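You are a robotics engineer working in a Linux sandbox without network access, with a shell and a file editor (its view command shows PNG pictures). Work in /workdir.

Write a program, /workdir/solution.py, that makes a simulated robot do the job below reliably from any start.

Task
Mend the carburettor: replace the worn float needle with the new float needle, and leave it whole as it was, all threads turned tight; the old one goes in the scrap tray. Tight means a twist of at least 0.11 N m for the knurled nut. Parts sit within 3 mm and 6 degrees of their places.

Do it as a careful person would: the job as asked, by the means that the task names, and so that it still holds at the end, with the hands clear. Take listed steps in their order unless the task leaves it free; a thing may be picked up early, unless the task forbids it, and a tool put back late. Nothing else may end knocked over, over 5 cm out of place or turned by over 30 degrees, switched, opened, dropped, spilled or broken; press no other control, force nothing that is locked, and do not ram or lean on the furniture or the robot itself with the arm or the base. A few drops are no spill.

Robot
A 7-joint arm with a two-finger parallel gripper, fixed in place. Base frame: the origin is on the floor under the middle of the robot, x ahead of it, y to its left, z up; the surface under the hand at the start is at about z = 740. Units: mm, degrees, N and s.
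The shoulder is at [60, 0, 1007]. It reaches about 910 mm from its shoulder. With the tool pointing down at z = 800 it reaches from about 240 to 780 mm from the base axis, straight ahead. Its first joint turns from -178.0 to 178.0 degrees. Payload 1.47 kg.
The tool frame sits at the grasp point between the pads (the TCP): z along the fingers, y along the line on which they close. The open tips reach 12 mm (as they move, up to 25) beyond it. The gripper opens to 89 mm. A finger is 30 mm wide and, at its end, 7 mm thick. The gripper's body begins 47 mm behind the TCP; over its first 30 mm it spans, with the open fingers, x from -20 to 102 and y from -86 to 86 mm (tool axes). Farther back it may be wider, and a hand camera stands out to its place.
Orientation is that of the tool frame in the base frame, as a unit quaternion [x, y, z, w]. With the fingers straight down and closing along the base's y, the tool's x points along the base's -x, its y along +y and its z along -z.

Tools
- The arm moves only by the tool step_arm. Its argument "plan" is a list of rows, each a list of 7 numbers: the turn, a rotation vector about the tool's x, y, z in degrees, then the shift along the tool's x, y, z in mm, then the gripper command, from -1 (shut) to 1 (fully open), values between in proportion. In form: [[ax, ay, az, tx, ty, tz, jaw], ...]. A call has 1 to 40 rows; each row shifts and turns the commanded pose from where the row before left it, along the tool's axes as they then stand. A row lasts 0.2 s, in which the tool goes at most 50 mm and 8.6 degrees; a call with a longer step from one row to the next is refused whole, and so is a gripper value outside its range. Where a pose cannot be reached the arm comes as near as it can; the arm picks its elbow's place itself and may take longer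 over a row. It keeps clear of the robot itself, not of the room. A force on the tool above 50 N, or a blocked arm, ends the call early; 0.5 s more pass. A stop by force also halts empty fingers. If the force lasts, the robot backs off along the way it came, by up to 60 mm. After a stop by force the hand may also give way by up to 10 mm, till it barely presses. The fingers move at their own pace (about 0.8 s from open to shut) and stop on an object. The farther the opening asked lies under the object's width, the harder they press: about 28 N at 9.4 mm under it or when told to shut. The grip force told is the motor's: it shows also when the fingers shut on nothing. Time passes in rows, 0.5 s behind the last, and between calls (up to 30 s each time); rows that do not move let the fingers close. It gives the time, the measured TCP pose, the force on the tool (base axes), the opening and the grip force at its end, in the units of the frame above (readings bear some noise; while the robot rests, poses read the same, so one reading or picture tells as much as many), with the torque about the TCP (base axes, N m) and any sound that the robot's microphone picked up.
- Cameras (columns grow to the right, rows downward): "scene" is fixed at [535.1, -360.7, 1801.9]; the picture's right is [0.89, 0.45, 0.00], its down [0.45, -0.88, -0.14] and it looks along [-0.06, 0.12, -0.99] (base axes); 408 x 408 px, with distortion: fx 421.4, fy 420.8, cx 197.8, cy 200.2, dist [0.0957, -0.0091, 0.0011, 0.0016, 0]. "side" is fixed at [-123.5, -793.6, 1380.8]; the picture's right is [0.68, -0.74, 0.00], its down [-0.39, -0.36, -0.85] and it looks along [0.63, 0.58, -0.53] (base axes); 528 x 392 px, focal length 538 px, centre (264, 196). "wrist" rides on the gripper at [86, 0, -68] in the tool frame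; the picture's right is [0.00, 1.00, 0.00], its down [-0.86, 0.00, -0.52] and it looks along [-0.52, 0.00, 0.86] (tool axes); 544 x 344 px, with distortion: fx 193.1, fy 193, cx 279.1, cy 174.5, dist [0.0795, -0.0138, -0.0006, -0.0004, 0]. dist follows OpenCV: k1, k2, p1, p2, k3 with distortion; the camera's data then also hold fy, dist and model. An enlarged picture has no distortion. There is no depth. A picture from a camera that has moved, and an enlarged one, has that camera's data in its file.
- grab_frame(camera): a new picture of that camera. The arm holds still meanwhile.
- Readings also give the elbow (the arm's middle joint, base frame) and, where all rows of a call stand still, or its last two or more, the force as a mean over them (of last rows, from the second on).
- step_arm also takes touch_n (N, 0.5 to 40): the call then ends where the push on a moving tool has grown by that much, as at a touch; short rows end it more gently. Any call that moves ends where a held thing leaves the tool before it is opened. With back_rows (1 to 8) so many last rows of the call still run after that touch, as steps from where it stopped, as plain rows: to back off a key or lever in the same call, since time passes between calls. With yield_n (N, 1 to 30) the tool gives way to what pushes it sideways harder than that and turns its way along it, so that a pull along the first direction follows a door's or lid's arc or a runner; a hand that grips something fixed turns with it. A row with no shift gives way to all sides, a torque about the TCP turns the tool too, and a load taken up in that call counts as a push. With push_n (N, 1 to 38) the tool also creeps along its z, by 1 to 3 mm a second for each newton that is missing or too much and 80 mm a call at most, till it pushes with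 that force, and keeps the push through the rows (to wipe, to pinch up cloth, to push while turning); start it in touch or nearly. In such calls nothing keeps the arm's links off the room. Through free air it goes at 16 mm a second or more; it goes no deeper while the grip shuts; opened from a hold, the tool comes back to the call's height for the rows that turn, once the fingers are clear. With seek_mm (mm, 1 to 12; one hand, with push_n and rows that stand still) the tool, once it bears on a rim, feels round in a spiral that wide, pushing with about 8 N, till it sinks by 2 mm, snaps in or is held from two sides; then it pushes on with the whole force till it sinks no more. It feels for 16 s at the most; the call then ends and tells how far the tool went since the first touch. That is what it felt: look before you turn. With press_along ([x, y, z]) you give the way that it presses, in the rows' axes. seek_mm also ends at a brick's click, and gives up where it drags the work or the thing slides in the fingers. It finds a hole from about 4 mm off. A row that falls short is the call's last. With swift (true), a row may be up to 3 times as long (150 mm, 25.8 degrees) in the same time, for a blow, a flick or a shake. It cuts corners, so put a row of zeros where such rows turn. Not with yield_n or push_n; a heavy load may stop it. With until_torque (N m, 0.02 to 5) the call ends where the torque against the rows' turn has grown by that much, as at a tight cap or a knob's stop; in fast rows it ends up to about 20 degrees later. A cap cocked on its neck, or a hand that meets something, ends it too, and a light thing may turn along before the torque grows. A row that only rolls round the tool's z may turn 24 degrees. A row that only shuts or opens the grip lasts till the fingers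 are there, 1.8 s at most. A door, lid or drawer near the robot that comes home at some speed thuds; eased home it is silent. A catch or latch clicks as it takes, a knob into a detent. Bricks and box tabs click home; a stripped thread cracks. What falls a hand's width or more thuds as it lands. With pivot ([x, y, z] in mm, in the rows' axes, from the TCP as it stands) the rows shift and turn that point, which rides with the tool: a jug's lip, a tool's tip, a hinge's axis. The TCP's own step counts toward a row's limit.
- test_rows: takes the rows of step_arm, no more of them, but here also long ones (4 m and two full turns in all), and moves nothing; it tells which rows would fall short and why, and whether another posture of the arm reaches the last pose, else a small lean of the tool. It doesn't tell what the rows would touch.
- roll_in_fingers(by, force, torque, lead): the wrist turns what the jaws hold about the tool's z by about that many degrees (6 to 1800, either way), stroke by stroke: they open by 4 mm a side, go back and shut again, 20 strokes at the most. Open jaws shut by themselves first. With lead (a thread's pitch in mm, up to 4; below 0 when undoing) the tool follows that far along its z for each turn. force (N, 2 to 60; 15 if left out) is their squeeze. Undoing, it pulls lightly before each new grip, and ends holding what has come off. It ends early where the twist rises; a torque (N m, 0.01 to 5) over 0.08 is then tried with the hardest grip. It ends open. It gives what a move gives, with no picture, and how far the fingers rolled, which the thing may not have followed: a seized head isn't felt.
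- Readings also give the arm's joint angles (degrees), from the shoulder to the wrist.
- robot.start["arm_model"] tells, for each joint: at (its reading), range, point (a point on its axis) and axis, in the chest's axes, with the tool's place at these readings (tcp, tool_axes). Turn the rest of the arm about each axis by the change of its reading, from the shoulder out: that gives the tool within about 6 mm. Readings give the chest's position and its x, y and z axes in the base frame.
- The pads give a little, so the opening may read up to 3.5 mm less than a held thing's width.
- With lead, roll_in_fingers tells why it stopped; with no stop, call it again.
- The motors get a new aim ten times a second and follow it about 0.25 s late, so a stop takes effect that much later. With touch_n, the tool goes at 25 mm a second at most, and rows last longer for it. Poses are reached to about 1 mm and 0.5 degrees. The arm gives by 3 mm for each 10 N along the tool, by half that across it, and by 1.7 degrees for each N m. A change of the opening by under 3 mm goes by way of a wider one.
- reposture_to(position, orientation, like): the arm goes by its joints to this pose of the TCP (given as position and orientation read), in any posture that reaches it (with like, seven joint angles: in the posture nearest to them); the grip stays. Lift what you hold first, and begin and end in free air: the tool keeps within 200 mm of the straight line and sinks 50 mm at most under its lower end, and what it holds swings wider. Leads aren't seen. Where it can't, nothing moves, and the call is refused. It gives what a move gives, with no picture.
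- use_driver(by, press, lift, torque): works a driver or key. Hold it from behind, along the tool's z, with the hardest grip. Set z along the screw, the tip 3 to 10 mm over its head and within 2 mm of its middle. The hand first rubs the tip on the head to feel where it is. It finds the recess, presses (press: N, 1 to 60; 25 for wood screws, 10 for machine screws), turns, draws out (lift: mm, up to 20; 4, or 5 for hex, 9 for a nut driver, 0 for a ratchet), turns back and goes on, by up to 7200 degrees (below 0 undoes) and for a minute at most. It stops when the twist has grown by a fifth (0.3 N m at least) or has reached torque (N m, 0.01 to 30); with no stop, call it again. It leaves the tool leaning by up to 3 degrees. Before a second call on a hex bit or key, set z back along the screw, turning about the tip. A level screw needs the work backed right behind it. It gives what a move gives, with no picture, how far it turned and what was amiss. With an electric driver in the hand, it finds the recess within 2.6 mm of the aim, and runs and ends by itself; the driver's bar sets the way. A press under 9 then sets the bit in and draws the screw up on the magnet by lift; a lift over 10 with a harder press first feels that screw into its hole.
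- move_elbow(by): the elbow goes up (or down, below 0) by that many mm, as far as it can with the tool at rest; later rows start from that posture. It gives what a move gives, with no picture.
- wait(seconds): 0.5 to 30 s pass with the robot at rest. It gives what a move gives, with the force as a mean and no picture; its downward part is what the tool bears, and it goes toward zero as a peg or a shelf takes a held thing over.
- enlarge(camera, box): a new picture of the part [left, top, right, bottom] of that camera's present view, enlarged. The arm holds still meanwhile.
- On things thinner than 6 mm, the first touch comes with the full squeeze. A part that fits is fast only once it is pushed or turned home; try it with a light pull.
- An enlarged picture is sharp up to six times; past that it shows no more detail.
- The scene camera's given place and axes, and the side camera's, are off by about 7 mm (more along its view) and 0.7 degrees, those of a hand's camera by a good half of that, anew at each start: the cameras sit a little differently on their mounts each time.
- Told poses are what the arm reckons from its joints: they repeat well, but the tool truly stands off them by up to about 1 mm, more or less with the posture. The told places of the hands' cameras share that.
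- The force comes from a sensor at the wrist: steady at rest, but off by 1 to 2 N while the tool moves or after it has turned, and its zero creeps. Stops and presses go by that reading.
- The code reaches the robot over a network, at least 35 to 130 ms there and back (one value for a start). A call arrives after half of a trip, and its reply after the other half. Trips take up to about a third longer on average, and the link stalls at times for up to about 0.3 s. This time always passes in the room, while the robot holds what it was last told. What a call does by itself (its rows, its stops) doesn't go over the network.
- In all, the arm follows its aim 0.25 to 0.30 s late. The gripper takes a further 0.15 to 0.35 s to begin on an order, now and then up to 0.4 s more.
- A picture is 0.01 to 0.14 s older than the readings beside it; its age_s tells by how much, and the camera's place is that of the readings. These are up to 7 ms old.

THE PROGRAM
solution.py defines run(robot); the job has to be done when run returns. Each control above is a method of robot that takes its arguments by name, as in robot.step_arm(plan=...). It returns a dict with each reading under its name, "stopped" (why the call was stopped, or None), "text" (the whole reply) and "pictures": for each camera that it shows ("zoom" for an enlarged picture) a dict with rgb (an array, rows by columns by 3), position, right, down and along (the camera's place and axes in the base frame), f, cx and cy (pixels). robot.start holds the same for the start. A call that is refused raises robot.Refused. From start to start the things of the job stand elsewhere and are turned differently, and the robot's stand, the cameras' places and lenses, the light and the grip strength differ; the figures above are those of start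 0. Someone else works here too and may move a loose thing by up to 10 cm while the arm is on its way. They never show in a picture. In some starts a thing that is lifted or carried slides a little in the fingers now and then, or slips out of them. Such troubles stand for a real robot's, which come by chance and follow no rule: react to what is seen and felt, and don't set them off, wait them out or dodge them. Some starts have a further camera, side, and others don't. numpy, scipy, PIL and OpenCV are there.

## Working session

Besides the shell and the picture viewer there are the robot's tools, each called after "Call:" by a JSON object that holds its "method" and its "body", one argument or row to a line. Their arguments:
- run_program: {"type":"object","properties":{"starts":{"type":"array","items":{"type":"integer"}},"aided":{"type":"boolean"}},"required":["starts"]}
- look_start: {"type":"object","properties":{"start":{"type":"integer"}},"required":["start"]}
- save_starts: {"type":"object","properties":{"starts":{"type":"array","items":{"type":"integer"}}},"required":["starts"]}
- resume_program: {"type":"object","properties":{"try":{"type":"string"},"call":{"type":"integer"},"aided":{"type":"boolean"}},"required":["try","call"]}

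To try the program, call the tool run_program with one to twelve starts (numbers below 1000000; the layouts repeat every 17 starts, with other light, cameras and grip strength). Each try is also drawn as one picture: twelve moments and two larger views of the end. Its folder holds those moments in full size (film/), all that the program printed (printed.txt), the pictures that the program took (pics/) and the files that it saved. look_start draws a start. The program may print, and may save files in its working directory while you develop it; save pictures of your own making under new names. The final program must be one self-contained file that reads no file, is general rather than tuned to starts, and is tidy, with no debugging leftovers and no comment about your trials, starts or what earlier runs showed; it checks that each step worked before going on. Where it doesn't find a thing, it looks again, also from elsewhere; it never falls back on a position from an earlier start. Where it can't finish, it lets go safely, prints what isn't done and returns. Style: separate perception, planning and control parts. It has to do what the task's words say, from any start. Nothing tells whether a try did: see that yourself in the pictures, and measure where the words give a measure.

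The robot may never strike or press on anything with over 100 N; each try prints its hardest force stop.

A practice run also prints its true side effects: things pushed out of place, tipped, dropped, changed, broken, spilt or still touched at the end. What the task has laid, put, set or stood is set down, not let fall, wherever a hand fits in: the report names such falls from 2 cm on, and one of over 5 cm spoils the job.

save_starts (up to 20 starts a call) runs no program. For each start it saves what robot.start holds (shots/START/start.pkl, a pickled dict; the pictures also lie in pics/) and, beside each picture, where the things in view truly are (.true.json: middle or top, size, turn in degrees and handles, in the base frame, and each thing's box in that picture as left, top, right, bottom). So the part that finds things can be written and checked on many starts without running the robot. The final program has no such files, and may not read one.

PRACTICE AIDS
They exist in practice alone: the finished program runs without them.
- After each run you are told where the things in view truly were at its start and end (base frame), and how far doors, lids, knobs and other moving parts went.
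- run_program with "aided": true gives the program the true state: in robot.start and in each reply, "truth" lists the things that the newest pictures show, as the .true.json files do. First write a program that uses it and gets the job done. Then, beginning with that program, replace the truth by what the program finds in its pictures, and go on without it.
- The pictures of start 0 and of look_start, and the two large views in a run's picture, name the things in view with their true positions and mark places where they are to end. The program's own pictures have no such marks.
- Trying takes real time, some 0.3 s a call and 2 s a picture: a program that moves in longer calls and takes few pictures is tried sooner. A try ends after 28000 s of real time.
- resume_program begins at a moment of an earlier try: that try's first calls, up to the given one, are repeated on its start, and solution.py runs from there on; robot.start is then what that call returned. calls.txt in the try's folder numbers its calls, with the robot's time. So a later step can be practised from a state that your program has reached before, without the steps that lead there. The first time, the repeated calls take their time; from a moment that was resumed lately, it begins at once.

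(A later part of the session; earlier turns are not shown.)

```bash
cd /workdir; ls; ls runs; cat tools/devlib.py; cat tools/plane.py; cat tools/mont.py; cat tools/mk.sh
```

```text
pics
runs
shots
solution.py
start0
tools
v
002_start0
003_start0
004_start0
005_start0
006_start0
007_start0
008_start0
009_start0
010_start0
011_start0
012_start0
013_start0
import numpy as np, pickle, cv2
from scipy.spatial.transform import Rotation as Rot
np.set_printoptions(precision=2,suppress=True,linewidth=200)
def down(yaw, tilt=0.0):
    """tool x (camera side) along heading yaw; tilt about tool y"""
    a=np.radians(yaw); x=np.array([np.cos(a),np.sin(a),0]); z=np.array([0,0,-1.]); y=np.cross(z,x)
    return np.column_stack([x,y,z])@Rot.from_euler('y',tilt,degrees=True).as_matrix()
class Arm:
    def __init__(s,robot,jaw=1.0):
        s.r=robot; s.jaw=jaw; s.n=0; s.log=[]; s.upd(robot.start); s.cp=s.p.copy(); s.cR=s.R.copy()
    def upd(s,r):
        s.last=r
        if 'position' in r:
            s.p=np.array(r['position'],float); s.R=Rot.from_quat(r['orientation']).as_matrix(); s.op=r['opening']; s.st=r
    def show(s,tag=''):
        r=s.last
        print(tag,'t',r.get('time_s'),'p',s.p,'yaw %.2f'%np.degrees(np.arctan2(s.R[1,0],s.R[0,0])),'z',s.R[:,2]*57.3,'F',r.get('wrist_force'),'T',r.get('wrist_torque'),'op',r.get('opening'),r.get('gripper_force'),'STOP' if r['stopped'] else '')
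        extra=[l for l in r['text'].split('\n') if not l.startswith(('time_s','position','orientation','wrist_','opening','gripper_f','joint','elbow','chest'))]
        extra=[l for l in extra if not l.startswith('mean force')]
        if extra: print('    ',extra)
        if 'out of reach' in r['text']: raise SystemExit
    def rows(s,p,R,step=40,ang=8,jaw=None):
        p=np.array(p,float); rv=Rot.from_matrix(s.R.T@R).as_rotvec()
        n=max(1,int(np.ceil(max(np.linalg.norm(p-s.p)/step,np.degrees(np.linalg.norm(rv))/ang))))
        out=[]; Rc=s.R
        for i in range(n):
            out.append([*np.degrees(rv/n),*(Rc.T@(p-s.p)/n),s.jaw]); Rc=Rc@Rot.from_rotvec(rv/n).as_matrix()
        return out
    def go(s,p,R=None,step=40,ang=8,jaw=None,tag='go',**kw):
        if jaw is not None: s.jaw=jaw
        R=s.R if R is None else R
        rows=s.rows(p,R,step,ang)
        for i in range(0,len(rows),40):
            s.upd(s.r.step_arm(plan=[list(map(float,x)) for x in rows[i:i+40]],**kw))
        s.show(tag+' '+str(np.array(p))); return s.last
    def yaw(s,p,yaw,**kw):
        az=np.degrees(np.arctan2(s.p[1],s.p[0]-60)); y0=np.degrees(np.arctan2(s.R[1,0],s.R[0,0])); j7=s.st['joint angles'][6]
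        az1=np.degrees(np.arctan2(p[1],p[0]-60)); j1=(az1-yaw+180)%360-180
        d=(yaw-y0+180)%360-180; d+=360*round(((j7-j1)-d)/360)
        if abs(d)>170: s.go((s.p+np.array(p))/2,down(y0+d/2),**kw)
        s.go(p,down(yaw),**kw); print('   J',s.st['joint angles'],s.st['elbow'])
    def repost(s,p,R):
        az=np.degrees(np.arctan2(p[1],p[0]-60)); yaw=np.degrees(np.arctan2(R[1,0],R[0,0]))
        s.call('reposture_to',position=list(map(float,p)),orientation=list(Rot.from_matrix(R).as_quat()),like=[az,10,0,110,0,60,(az-yaw+180)%360-180]); print('   J',s.st['joint angles'],s.st['elbow'])
    def grip(s,mm=None,jaw=None):
        s.jaw=float(np.clip(mm/44.5-1,-1,1)) if jaw is None else jaw
        s.upd(s.r.step_arm(plan=[[0,0,0,0,0,0,s.jaw]])); s.show('grip %s'%mm)
    def call(s,name,**kw):
        s.upd(getattr(s.r,name)(**kw)); s.show(name); return s.last
    def keep(s,pic,tag):
        d=dict(pic); d['tp']=s.p.copy(); d['tR']=s.R.copy(); d['op']=s.op; d['tag']=tag
        pickle.dump(d,open('d%02d_%s.pkl'%(s.n,tag),'wb')); cv2.imwrite('d%02d_%s.png'%(s.n,tag),pic['rgb'][...,::-1]); s.n+=1
        return d
    def cam(s,cam):
        if not hasattr(s,'cams'): s.cams={}
        if cam not in s.cams:
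            c=dict(s.r.grab_frame(camera=cam)['pictures'][cam]); c['tp']=s.p.copy(); c['tR']=s.R.copy(); s.cams[cam]=c
        return s.cams[cam]
    def frame(s,cam='wrist',tag='f'):
        r=s.r.grab_frame(camera=cam); s.last=r
        return s.keep(r['pictures'][cam],tag)
    def zoom(s,P,k,cam='wrist',tag='z'):
        c=s.cam(cam)
        if cam=='wrist':
            T=s.R@c['tR'].T
            pos=s.p+T@(c['position']-c['tp']); A=T@np.column_stack([c['right'],c['down'],c['along']])
        else: pos=c['position']; A=np.column_stack([c['right'],c['down'],c['along']])
        q=A.T@(np.array(P)-pos); x=q[:2]/q[2]; d=c.get('dist',[0]*5); r2=x@x; x=x*(1+d[0]*r2+d[1]*r2*r2)
        u=c['f']*x[0]+c['cx']; v=c['f']*x[1]+c['cy']; h,w=c['rgb'].shape[:2]
        bw,bh=w/k,h/k; u=np.clip(u,bw/2,w-bw/2); v=np.clip(v,bh/2,h-bh/2)
        r=s.r.enlarge(camera=cam,box=[int(round(x)) for x in (u-bw/2,v-bh/2,u+bw/2,v+bh/2)]); s.last=r
        return s.keep(r['pictures']['zoom'],tag)
    def truth(s):
        for t in s.last.get('truth',[]):
            if s.__dict__.setdefault('tt',{}).get(t['name'])=={k:v for k,v in t.items() if k!='box'}: continue
            s.tt[t['name']]={k:v for k,v in t.items() if k!='box'}
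            if t['name'] not in('carburettor leaflet','carb scrap','scrap tray','needle block'): print('   TRUE',t['name'],t.get('centre'),t['size'],t['yaw'],t.get('tilt'),t.get('foot_top_z'),{k:v for k,v in t.items() if k not in ('box','name','centre','size','yaw','tilt','foot_top_z')})
import numpy as np, cv2, pickle
def proj(d,P):
    A=np.column_stack([d['right'],d['down'],d['along']]); q=(np.asarray(P,float)-d['position'])@A
    x=q[...,:2]/q[...,2:]; k=d.get('dist')
    if k is not None:
        r2=(x**2).sum(-1,keepdims=True); X,Y=x[...,:1],x[...,1:]
        x=x*(1+k[0]*r2+k[1]*r2**2)+np.concatenate([2*k[2]*X*Y+k[3]*(r2+2*X*X),k[2]*(r2+2*Y*Y)+2*k[3]*X*Y],-1)
    return x*[d['f'],d.get('fy',d['f'])]+[d['cx'],d['cy']]
def rect(d,O,ex,ey,xr,yr,s,grid=None,gamma=0.7):
    xs=np.arange(xr[0],xr[1],1/s); ys=np.arange(yr[0],yr[1],1/s); X,Y=np.meshgrid(xs,ys)
    uv=(proj(d,O+X[...,None]*ex+Y[...,None]*ey)-0.5).astype(np.float32)
    im=cv2.remap(d['rgb'][...,::-1].copy(),uv[...,0],uv[...,1],cv2.INTER_CUBIC); im=(255*(im/255.)**gamma).astype(np.uint8)
    if grid:
        ov=im.copy()
        for x in range(int(np.ceil(xr[0]/grid))*grid,int(xr[1]),grid): cv2.line(ov,(int((x-xr[0])*s),0),(int((x-xr[0])*s),9999),(0,0,255) if x else (255,0,0),1)
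        for y in range(int(np.ceil(yr[0]/grid))*grid,int(yr[1]),grid): cv2.line(ov,(0,int((y-yr[0])*s)),(9999,int((y-yr[0])*s)),(0,0,255) if y else (255,0,0),1)
        im=cv2.addWeighted(im,.7,ov,.3,0)
        for x in range(int(np.ceil(xr[0]/grid/2))*grid*2,int(xr[1]),grid*2): cv2.putText(im,str(x),(int((x-xr[0])*s)+1,10),0,.35,(0,255,255))
        for y in range(int(np.ceil(yr[0]/grid/2))*grid*2,int(yr[1]),grid*2): cv2.putText(im,str(y),(0,int((y-yr[0])*s)-1),0,.35,(0,255,255))
    return im
import sys, cv2, numpy as np
def mont(files, out, cols=3, scale=1.0, gamma=1.0, label=True):
    ims=[]
    for f in files:
        im=cv2.imread(f) if isinstance(f,str) else f
        im=cv2.resize(im,None,fx=scale,fy=scale,interpolation=cv2.INTER_CUBIC if scale>1 else cv2.INTER_AREA)
        if gamma!=1: im=(255*(im/255.)**gamma).astype(np.uint8)
        if label and isinstance(f,str): cv2.putText(im,'/'.join(f.split('/')[-3:]).replace('pics/',''),(3,12),0,0.4,(0,255,255),1)
        ims.append(im)
    h=max(i.shape[0] for i in ims); w=max(i.shape[1] for i in ims)
    rows=(len(ims)+cols-1)//cols
    M=np.zeros((rows*h,cols*w,3),np.uint8)
    for k,i in enumerate(ims):
        M[k//cols*h:k//cols*h+i.shape[0],k%cols*w:k%cols*w+i.shape[1]]=i
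    cv2.imwrite(out,M)
if __name__=='__main__':
    mont(sys.argv[5:],sys.argv[1],int(sys.argv[2]),float(sys.argv[3]),float(sys.argv[4]))
#!/bin/bash
cat /workdir/tools/devlib.py - > /workdir/solution.py
```

```bash
cd /workdir; ls shots/0 shots/0/pics; cat shots/0/pics/*scene.true.json; cat tools/lst.py; python3 tools/lst.py | head -150
```

```text
shots/0:
pics
start.pkl

shots/0/pics:
000_scene.json
000_scene.png
000_scene.true.json
000_side.json
000_side.png
000_side.true.json
000_wrist.json
000_wrist.png
000_wrist.true.json
{"time_s": 0.0, "things": [{"name": "new float needle", "centre": [550.0, 105.0, 750.0], "size": [7.0, 7.0, 20.0], "yaw": -127.0, "tilt": 0, "foot_top_z": [740.0, 760.0]}, {"name": "float chamber", "centre": [455.0, -135.0, 829.0], "size": [70.0, 58.0, 35.0], "yaw": -90.0, "tilt": 0, "foot_top_z": [812.0, 847.0], "box": [185, 136, 219, 172]}, {"name": "knurled nut", "centre": [455.0, -135.0, 854.0], "size": [22.0, 22.0, 14.0], "yaw": -90.0, "tilt": 0, "foot_top_z": [847.0, 861.0], "box": [197, 145, 207, 156]}, {"name": "carb scrap", "top": [550.0, -158.0, 744.0], "size": [104.0, 79.0], "yaw": -91.0}, {"name": "scrap tray", "centre": [550.0, -158.0, 752.0], "size": [110.0, 85.0, 25.0], "yaw": -91.0, "tilt": 0, "foot_top_z": [740.0, 765.0], "box": [207, 160, 255, 212]}, {"name": "needle block", "centre": [505.0, 35.0, 750.0], "size": [70.0, 56.0, 20.0], "yaw": -90.0, "tilt": 0, "foot_top_z": [740.0, 760.0], "box": [233, 96, 265, 130]}, {"name": "carburettor leaflet", "centre": [585.0, -465.0, 873.0], "size": [420.0, 193.0, 265.0], "yaw": -93.0, "tilt": 0, "foot_top_z": [740.0, 1005.0], "box": [106, 209, 270, 412]}]}import pickle, json, glob, numpy as np, sys
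for s in range(17):
    d=pickle.load(open(f'shots/{s}/start.pkl','rb'))
    th={}
    for f in glob.glob(f'shots/{s}/pics/*.true.json'):
        for t in json.load(open(f))['things']: th[t['name']]=t
    print(s, d['position'], d['orientation'], d['joint angles'], d['chest position'], list(d['pictures']))
    for n,t in sorted(th.items()):
        if n=='carb scrap': continue
        print('    ',n,t.get('centre'),t['size'],t['yaw'],t.get('tilt'))
0 [450.5, -115.0, 1073.1] [0.0, 1.0, 0.0, 0.0] [-42.7, -15.3, 22.7, 114.0, 5.9, 80.2, 158.3] [-0.0, 0.0, 1007.1] ['scene', 'wrist', 'side']
     carburettor leaflet [585.0, -465.0, 873.0] [420.0, 193.0, 265.0] -93.0 0
     float chamber [455.0, -135.0, 829.0] [70.0, 58.0, 35.0] -90.0 0
     knurled nut [455.0, -135.0, 854.0] [22.0, 22.0, 14.0] -90.0 0
     needle block [505.0, 35.0, 750.0] [70.0, 56.0, 20.0] -90.0 0
     new float needle [550.0, 105.0, 750.0] [7.0, 7.0, 20.0] -127.0 0
     scrap tray [550.0, -158.0, 752.0] [110.0, 85.0, 25.0] -91.0 0
1 [389.8, -47.1, 1047.3] [0.0, 1.0, 0.001, 0.001] [68.0, -55.7, -48.3, 127.3, -38.3, 95.3, -148.6] [-0.0, -0.1, 1007.0] ['scene', 'wrist', 'side']
     float chamber [453.0, 332.0, 829.0] [70.0, 58.0, 35.0] -45.0 0
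     knurled nut [453.0, 332.0, 854.0] [22.0, 22.0, 14.0] -45.0 0
     new float needle [412.0, 259.0, 743.0] [7.0, 7.0, 20.0] -162.0 90
     scrap tray [573.0, 170.0, 752.0] [110.0, 85.0, 25.0] -45.0 0
2 [268.6, -238.6, 1099.2] [-0.001, 1.0, 0.001, 0.0] [-48.2, -30.8, -0.5, 123.6, -0.2, 87.2, 131.3] [-0.1, -0.0, 1007.2] ['scene', 'wrist', 'side']
     carburettor leaflet [597.0, -386.0, 873.0] [420.0, 193.0, 265.0] -91.0 0
     float chamber [455.0, -85.0, 829.0] [70.0, 58.0, 35.0] -90.0 0
     knurled nut [455.0, -85.0, 854.0] [22.0, 22.0, 14.0] -90.0 0
     new float needle [459.0, 144.0, 743.0] [7.0, 7.0, 20.0] 106.0 90
     scrap tray [425.0, -285.0, 752.0] [110.0, 85.0, 25.0] -90.0 0
3 [415.6, 240.5, 1084.1] [0.0, 1.0, 0.0, 0.0] [40.0, -9.6, -5.4, 108.0, -0.9, 81.5, -145.2] [0.1, -0.1, 1007.0] ['scene', 'wrist', 'side']
     float chamber [523.0, 191.0, 829.0] [70.0, 58.0, 35.0] -45.0 0
     knurled nut [523.0, 191.0, 854.0] [22.0, 22.0, 14.0] -45.0 0
     needle block [438.0, 346.0, 750.0] [70.0, 56.0, 20.0] -45.0 0
     new float needle [472.0, 432.0, 750.0] [7.0, 7.0, 20.0] -162.0 0
     scrap tray [578.0, 289.0, 752.0] [110.0, 85.0, 25.0] 62.0 0
4 [366.9, -282.1, 1137.7] [0.0, 1.0, 0.0, 0.0] [-29.7, -10.6, -11.2, 100.0, -2.0, 90.4, 139.3] [0.0, 0.0, 1007.0] ['scene', 'wrist', 'side']
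     carburettor leaflet [591.0, -412.0, 873.0] [420.0, 193.0, 265.0] -89.0 0
     float chamber [455.0, -85.0, 829.0] [70.0, 58.0, 35.0] -90.0 0
     knurled nut [455.0, -85.0, 854.0] [22.0, 22.0, 14.0] -90.0 0
     new float needle [414.0, -184.0, 743.0] [7.0, 7.0, 20.0] -89.0 90
     scrap tray [425.0, -285.0, 752.0] [110.0, 85.0, 25.0] -90.0 0
5 [370.5, -371.9, 1082.1] [-0.001, 1.0, 0.0, 0.0] [-48.5, 1.2, -1.7, 96.7, 0.0, 82.2, 129.7] [0.0, 0.0, 1006.9] ['scene', 'wrist', 'side']
     carburettor leaflet [541.0, -518.0, 873.0] [420.0, 193.0, 265.0] -90.0 0
     float chamber [405.0, -185.0, 829.0] [70.0, 58.0, 35.0] -90.0 0
     knurled nut [405.0, -185.0, 854.0] [22.0, 22.0, 14.0] -90.0 0
     new float needle [540.0, -18.0, 750.0] [7.0, 7.0, 20.0] -8.0 0
     scrap tray [375.0, -385.0, 752.0] [110.0, 85.0, 25.0] -90.0 0
6 [227.2, 460.8, 1108.7] [0.0, 1.0, 0.0, 0.0] [69.5, 3.0, 0.6, 90.1, -0.1, 86.8, -109.9] [0.2, 0.1, 1007.0] ['scene', 'wrist', 'side']
     float chamber [488.0, 297.0, 829.0] [70.0, 58.0, 35.0] -45.0 0
     knurled nut [488.0, 297.0, 854.0] [22.0, 22.0, 14.0] -45.0 0
     needle block [403.0, 453.0, 750.0] [70.0, 56.0, 20.0] -45.0 0
7 [366.7, 137.8, 1120.2] [0.0, 1.0, -0.002, 0.001] [68.9, -32.5, -30.7, 116.3, -16.2, 92.4, -138.4] [-0.0, -0.1, 1007.1] ['scene', 'wrist', 'side']
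     float chamber [453.0, 262.0, 829.0] [70.0, 58.0, 35.0] -45.0 0
     knurled nut [453.0, 262.0, 854.0] [22.0, 22.0, 14.0] -45.0 0
8 [408.6, 344.0, 1065.7] [0.0, 1.0, 0.0, 0.0] [43.0, 2.0, 1.6, 98.4, -0.1, 79.6, -135.3] [-0.1, -0.0, 1007.0] ['scene', 'wrist', 'side']
     carburettor leaflet [710.0, 112.0, 873.0] [420.0, 193.0, 265.0] -63.0 0
     float chamber [488.0, 297.0, 829.0] [70.0, 58.0, 35.0] -45.0 0
     knurled nut [488.0, 297.0, 854.0] [22.0, 22.0, 14.0] -45.0 0
     needle block [403.0, 453.0, 750.0] [70.0, 56.0, 20.0] -45.0 0
     scrap tray [552.0, 380.0, 752.0] [110.0, 85.0, 25.0] -148.0 0
9 [385.1, -106.1, 1119.4] [0.0, 1.0, 0.0, 0.0] [-93.0, -46.3, 44.9, 113.9, 31.3, 100.9, 128.0] [-0.2, 0.0, 1007.0] ['scene', 'wrist', 'side']
     float chamber [405.0, -235.0, 829.0] [70.0, 58.0, 35.0] -90.0 0
     knurled nut [405.0, -235.0, 854.0] [22.0, 22.0, 14.0] -90.0 0
     needle block [455.0, -65.0, 750.0] [70.0, 56.0, 20.0] -90.0 0
10 [-31.2, 432.6, 1108.0] [0.001, 1.0, 0.0, 0.0] [99.6, -6.5, 2.2, 101.0, 0.2, 85.5, -78.2] [0.0, -0.0, 1007.0] ['scene', 'wrist', 'side']
     float chamber [185.0, 505.0, 829.0] [70.0, 58.0, 35.0] 0.0 0
     knurled nut [185.0, 505.0, 854.0] [22.0, 22.0, 14.0] 0.0 0
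     needle block [15.0, 555.0, 750.0] [70.0, 56.0, 20.0] 0.0 0
     new float needle [100.0, 562.0, 743.0] [7.0, 7.0, 20.0] -105.0 90
11 [357.2, -210.5, 1124.3] [-0.001, 1.0, 0.0, 0.0] [-35.9, -20.9, 0.4, 111.9, 0.2, 89.0, 144.5] [-0.0, -0.1, 1007.1] ['scene', 'wrist', 'side']
     float chamber [455.0, -235.0, 829.0] [70.0, 58.0, 35.0] -90.0 0
     knurled nut [455.0, -235.0, 854.0] [22.0, 22.0, 14.0] -90.0 0
     needle block [505.0, -65.0, 750.0] [70.0, 56.0, 20.0] -90.0 0
     scrap tray [425.0, -435.0, 752.0] [110.0, 85.0, 25.0] -90.0 0
12 [64.5, -524.6, 1108.0] [0.0, 1.0, 0.0, 0.0] [-88.3, 10.4, -1.4, 81.1, 0.2, 88.5, 90.3] [-0.1, -0.0, 1007.1] ['scene', 'wrist', 'side']
     carburettor leaflet [-3.0, -826.0, 873.0] [420.0, 193.0, 265.0] -135.0 0
     float chamber [156.0, -488.0, 829.0] [70.0, 58.0, 35.0] -135.0 0
     knurled nut [156.0, -488.0, 854.0] [22.0, 22.0, 14.0] -135.0 0
     scrap tray [-7.0, -608.0, 752.0] [110.0, 85.0, 25.0] -135.0 0
13 [382.0, 373.6, 1055.9] [0.0, 1.0, 0.0, 0.0] [48.4, 2.6, 0.9, 99.2, 0.0, 78.2, -130.7] [0.1, 0.3, 1006.9] ['scene', 'wrist', 'side']
     float chamber [453.0, 332.0, 829.0] [70.0, 58.0, 35.0] -45.0 0
     knurled nut [453.0, 332.0, 854.0] [22.0, 22.0, 14.0] -45.0 0
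     needle block [368.0, 488.0, 750.0] [70.0, 56.0, 20.0] -45.0 0
     new float needle [487.0, 275.0, 743.0] [7.0, 7.0, 20.0] 146.0 90
     scrap tray [573.0, 170.0, 752.0] [110.0, 85.0, 25.0] -45.0 0
14 [391.9, 13.6, 1069.8] [0.001, 1.0, 0.001, 0.0] [82.7, -57.6, -47.3, 123.3, -39.1, 100.5, -135.8] [-0.2, 0.1, 1007.1] ['scene', 'wrist', 'side']
     float chamber [417.0, 297.0, 829.0] [70.0, 58.0, 35.0] -45.0 0
     knurled nut [417.0, 297.0, 854.0] [22.0, 22.0, 14.0] -45.0 0
     new float needle [348.0, 369.0, 743.0] [7.0, 7.0, 20.0] -141.0 90
     scrap tray [537.0, 134.0, 752.0] [110.0, 85.0, 25.0] -45.0 0
15 [181.2, -448.1, 1052.7] [0.0, 1.0, 0.0, 0.0] [-73.9, -3.0, -0.9, 106.3, -0.1, 76.8, 105.1] [0.2, -0.0, 1007.0] ['scene', 'wrist', 'side']
     carburettor leaflet [543.0, -500.0, 873.0] [420.0, 193.0, 265.0] -92.0 0
     float chamber [405.0, -185.0, 829.0] [70.0, 58.0, 35.0] -90.0 0
     knurled nut [405.0, -185.0, 854.0] [22.0, 22.0, 14.0] -90.0 0
     new float needle [334.0, -54.0, 750.0] [7.0, 7.0, 20.0] -119.0 0
     scrap tray [375.0, -385.0, 752.0] [110.0, 85.0, 25.0] -90.0 0
16 [387.8, 115.1, 1101.2] [-0.001, 1.0, 0.0, -0.001] [60.7, -30.1, -30.2, 118.3, -14.5, 88.4, -145.6] [0.1, -0.1, 1007.0] ['scene', 'wrist', 'side']
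     float chamber [559.0, 297.0, 829.0] [70.0, 58.0, 35.0] -45.0 0
     knurled nut [559.0, 297.0, 854.0] [22.0, 22.0, 14.0] -45.0 0
     new float needle [415.0, 378.0, 750.0] [7.0, 7.0, 20.0] -26.0 0
```

View /workdir/start0/pics/000_side.png

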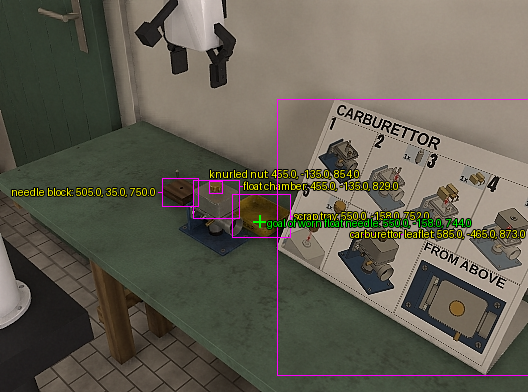

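```bash
cd /workdir; python3 tools/mont.py v/scenes.png 5 0.9 0.8 shots/{0,1,2,3,4,5,6,7,8,9}/pics/000_scene.png; python3 tools/mont.py v/scenes2.png 4 0.9 0.8 shots/{10,11,12,13,14,15,16}/pics/000_scene.png; ls runs/*/ | head -300
```

```text
runs/002_start0/:
calls.txt
film
film.png
pics
printed.txt
solution.py

runs/003_start0/:
calls.txt
d00_f.pkl
d00_f.png
d01_z.pkl
d01_z.png
d02_f.pkl
d02_f.png
d03_z.pkl
d03_z.png
d04_f.pkl
d04_f.png
d05_z.pkl
d05_z.png
d06_z.pkl
d06_z.png
d07_f.pkl
d07_f.png
d08_z.pkl
d08_z.png
d09_z.pkl
d09_z.png
d10_f.pkl
d10_f.png
d11_z.pkl
d11_z.png
d12_z.pkl
d12_z.png
film
film.png
pics
printed.txt
solution.py

runs/004_start0/:
calls.txt
d00_z.pkl
d00_z.png
d01_z.pkl
d01_z.png
d02_z.pkl
d02_z.png
d03_z.pkl
d03_z.png
film
film.png
pics
printed.txt
solution.py

runs/005_start0/:
calls.txt
d00_z.pkl
d00_z.png
d01_z.pkl
d01_z.png
d02_f.pkl
d02_f.png
d03_z.pkl
d03_z.png
d04_f.pkl
d04_f.png
d05_z.pkl
d05_z.png
d06_f.pkl
d06_f.png
d07_z.pkl
d07_z.png
d08_z.pkl
d08_z.png
d09_z.pkl
d09_z.png
d10_z.pkl
d10_z.png
d11_z.pkl
d11_z.png
d12_z.pkl
d12_z.png
d13_z.pkl
d13_z.png
d14_z.pkl
d14_z.png
film
film.png
pics
printed.txt
solution.py

runs/006_start0/:
calls.txt
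d00_z.pkl
d00_z.png
d01_z.pkl
d01_z.png
d02_z.pkl
d02_z.png
d03_z.pkl
d03_z.png
d04_z.pkl
d04_z.png
d05_z.pkl
d05_z.png
d06_z.pkl
d06_z.png
d07_z.pkl
d07_z.png
d08_z.pkl
d08_z.png
d09_z.pkl
d09_z.png
d10_z.pkl
d10_z.png
d11_z.pkl
d11_z.png
d12_z.pkl
d12_z.png
d13_z.pkl
d13_z.png
d14_z.pkl
d14_z.png
d15_z.pkl
d15_z.png
d16_z.pkl
d16_z.png
d17_z.pkl
d17_z.png
film
film.png
pics
printed.txt
solution.py

runs/007_start0/:
calls.txt
d00_f.pkl
d00_f.png
d01_f.pkl
d01_f.png
d02_f.pkl
d02_f.png
film
film.png
pics
printed.txt
solution.py

runs/008_start0/:
calls.txt
d00_z.pkl
d00_z.png
d01_z.pkl
d01_z.png
d02_z.pkl
d02_z.png
d03_z.pkl
d03_z.png
d04_z.pkl
d04_z.png
d05_z.pkl
d05_z.png
d06_z.pkl
d06_z.png
d07_z.pkl
d07_z.png
d08_z.pkl
d08_z.png
d09_z.pkl
d09_z.png
d10_z.pkl
d10_z.png
d11_z.pkl
d11_z.png
d12_z.pkl
d12_z.png
d13_z.pkl
d13_z.png
d14_z.pkl
d14_z.png
d15_z.pkl
d15_z.png
d16_z.pkl
d16_z.png
d17_z.pkl
d17_z.png
film
film.png
pics
printed.txt
solution.py

runs/009_start0/:
calls.txt
film
film.png
pics
printed.txt
solution.py

runs/010_start0/:
calls.txt
d00_z.pkl
d00_z.png
d01_z.pkl
d01_z.png
d02_z.pkl
d02_z.png
d03_z.pkl
d03_z.png
d04_z.pkl
d04_z.png
d05_z.pkl
d05_z.png
d06_z.pkl
d06_z.png
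d07_z.pkl
d07_z.png
d08_z.pkl
d08_z.png
d09_z.pkl
d09_z.png
d10_z.pkl
d10_z.png
d11_z.pkl
d11_z.png
d12_z.pkl
d12_z.png
d13_z.pkl
d13_z.png
d14_z.pkl
d14_z.png
d15_z.pkl
d15_z.png
d16_z.pkl
d16_z.png
d17_z.pkl
d17_z.png
film
film.png
pics
printed.txt
solution.py

runs/011_start0/:
calls.txt
d00_z.pkl
d00_z.png
d01_z.pkl
d01_z.png
d02_z.pkl
d02_z.png
d03_z.pkl
d03_z.png
d04_z.pkl
d04_z.png
d05_z.pkl
d05_z.png
d06_z.pkl
d06_z.png
d07_z.pkl
d07_z.png
d08_z.pkl
d08_z.png
d09_z.pkl
d09_z.png
d10_z.pkl
d10_z.png
d11_z.pkl
d11_z.png
d12_z.pkl
d12_z.png
d13_z.pkl
d13_z.png
d14_z.pkl
d14_z.png
film
film.png
pics
printed.txt
solution.py

runs/012_start0/:
calls.txt
d00_f.pkl
d00_f.png
d01_f.pkl
d01_f.png
d02_f.pkl
d02_f.png
d03_f.pkl
d03_f.png
d04_f.pkl
d04_f.png
```

View /workdir/v/scenes.png

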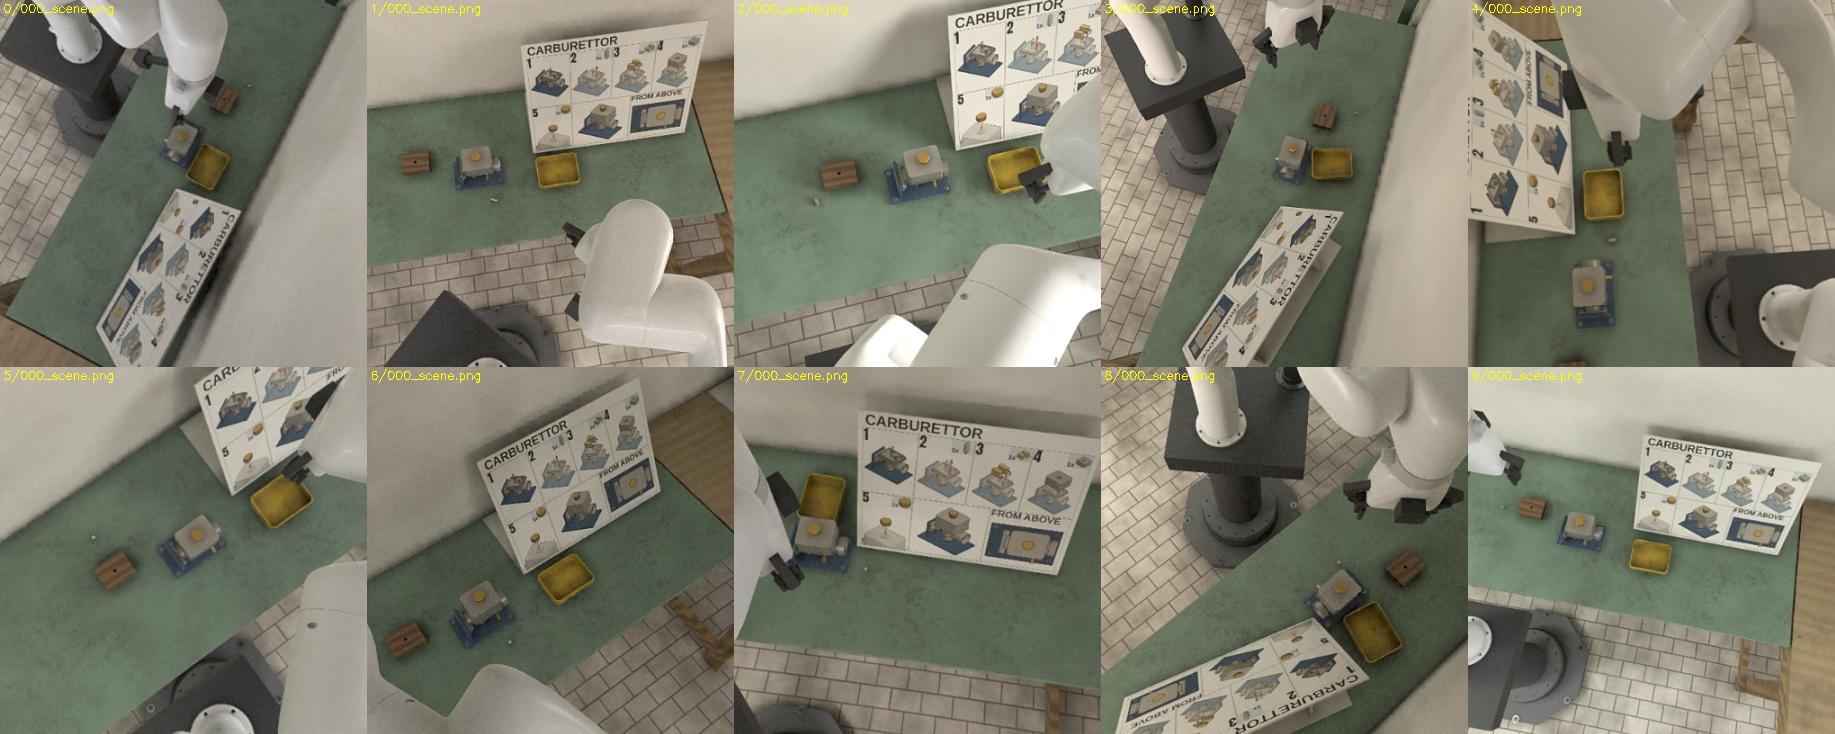

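```bash
cd /workdir; python3 tools/mont.py v/a.png 3 1 0.8 runs/003_start0/d0[0-8]*.png; python3 tools/mont.py v/b.png 3 1 0.8 runs/008_start0/d0[0-9]*.png runs/008_start0/d1[01]*.png
```

```text
(no output)
```

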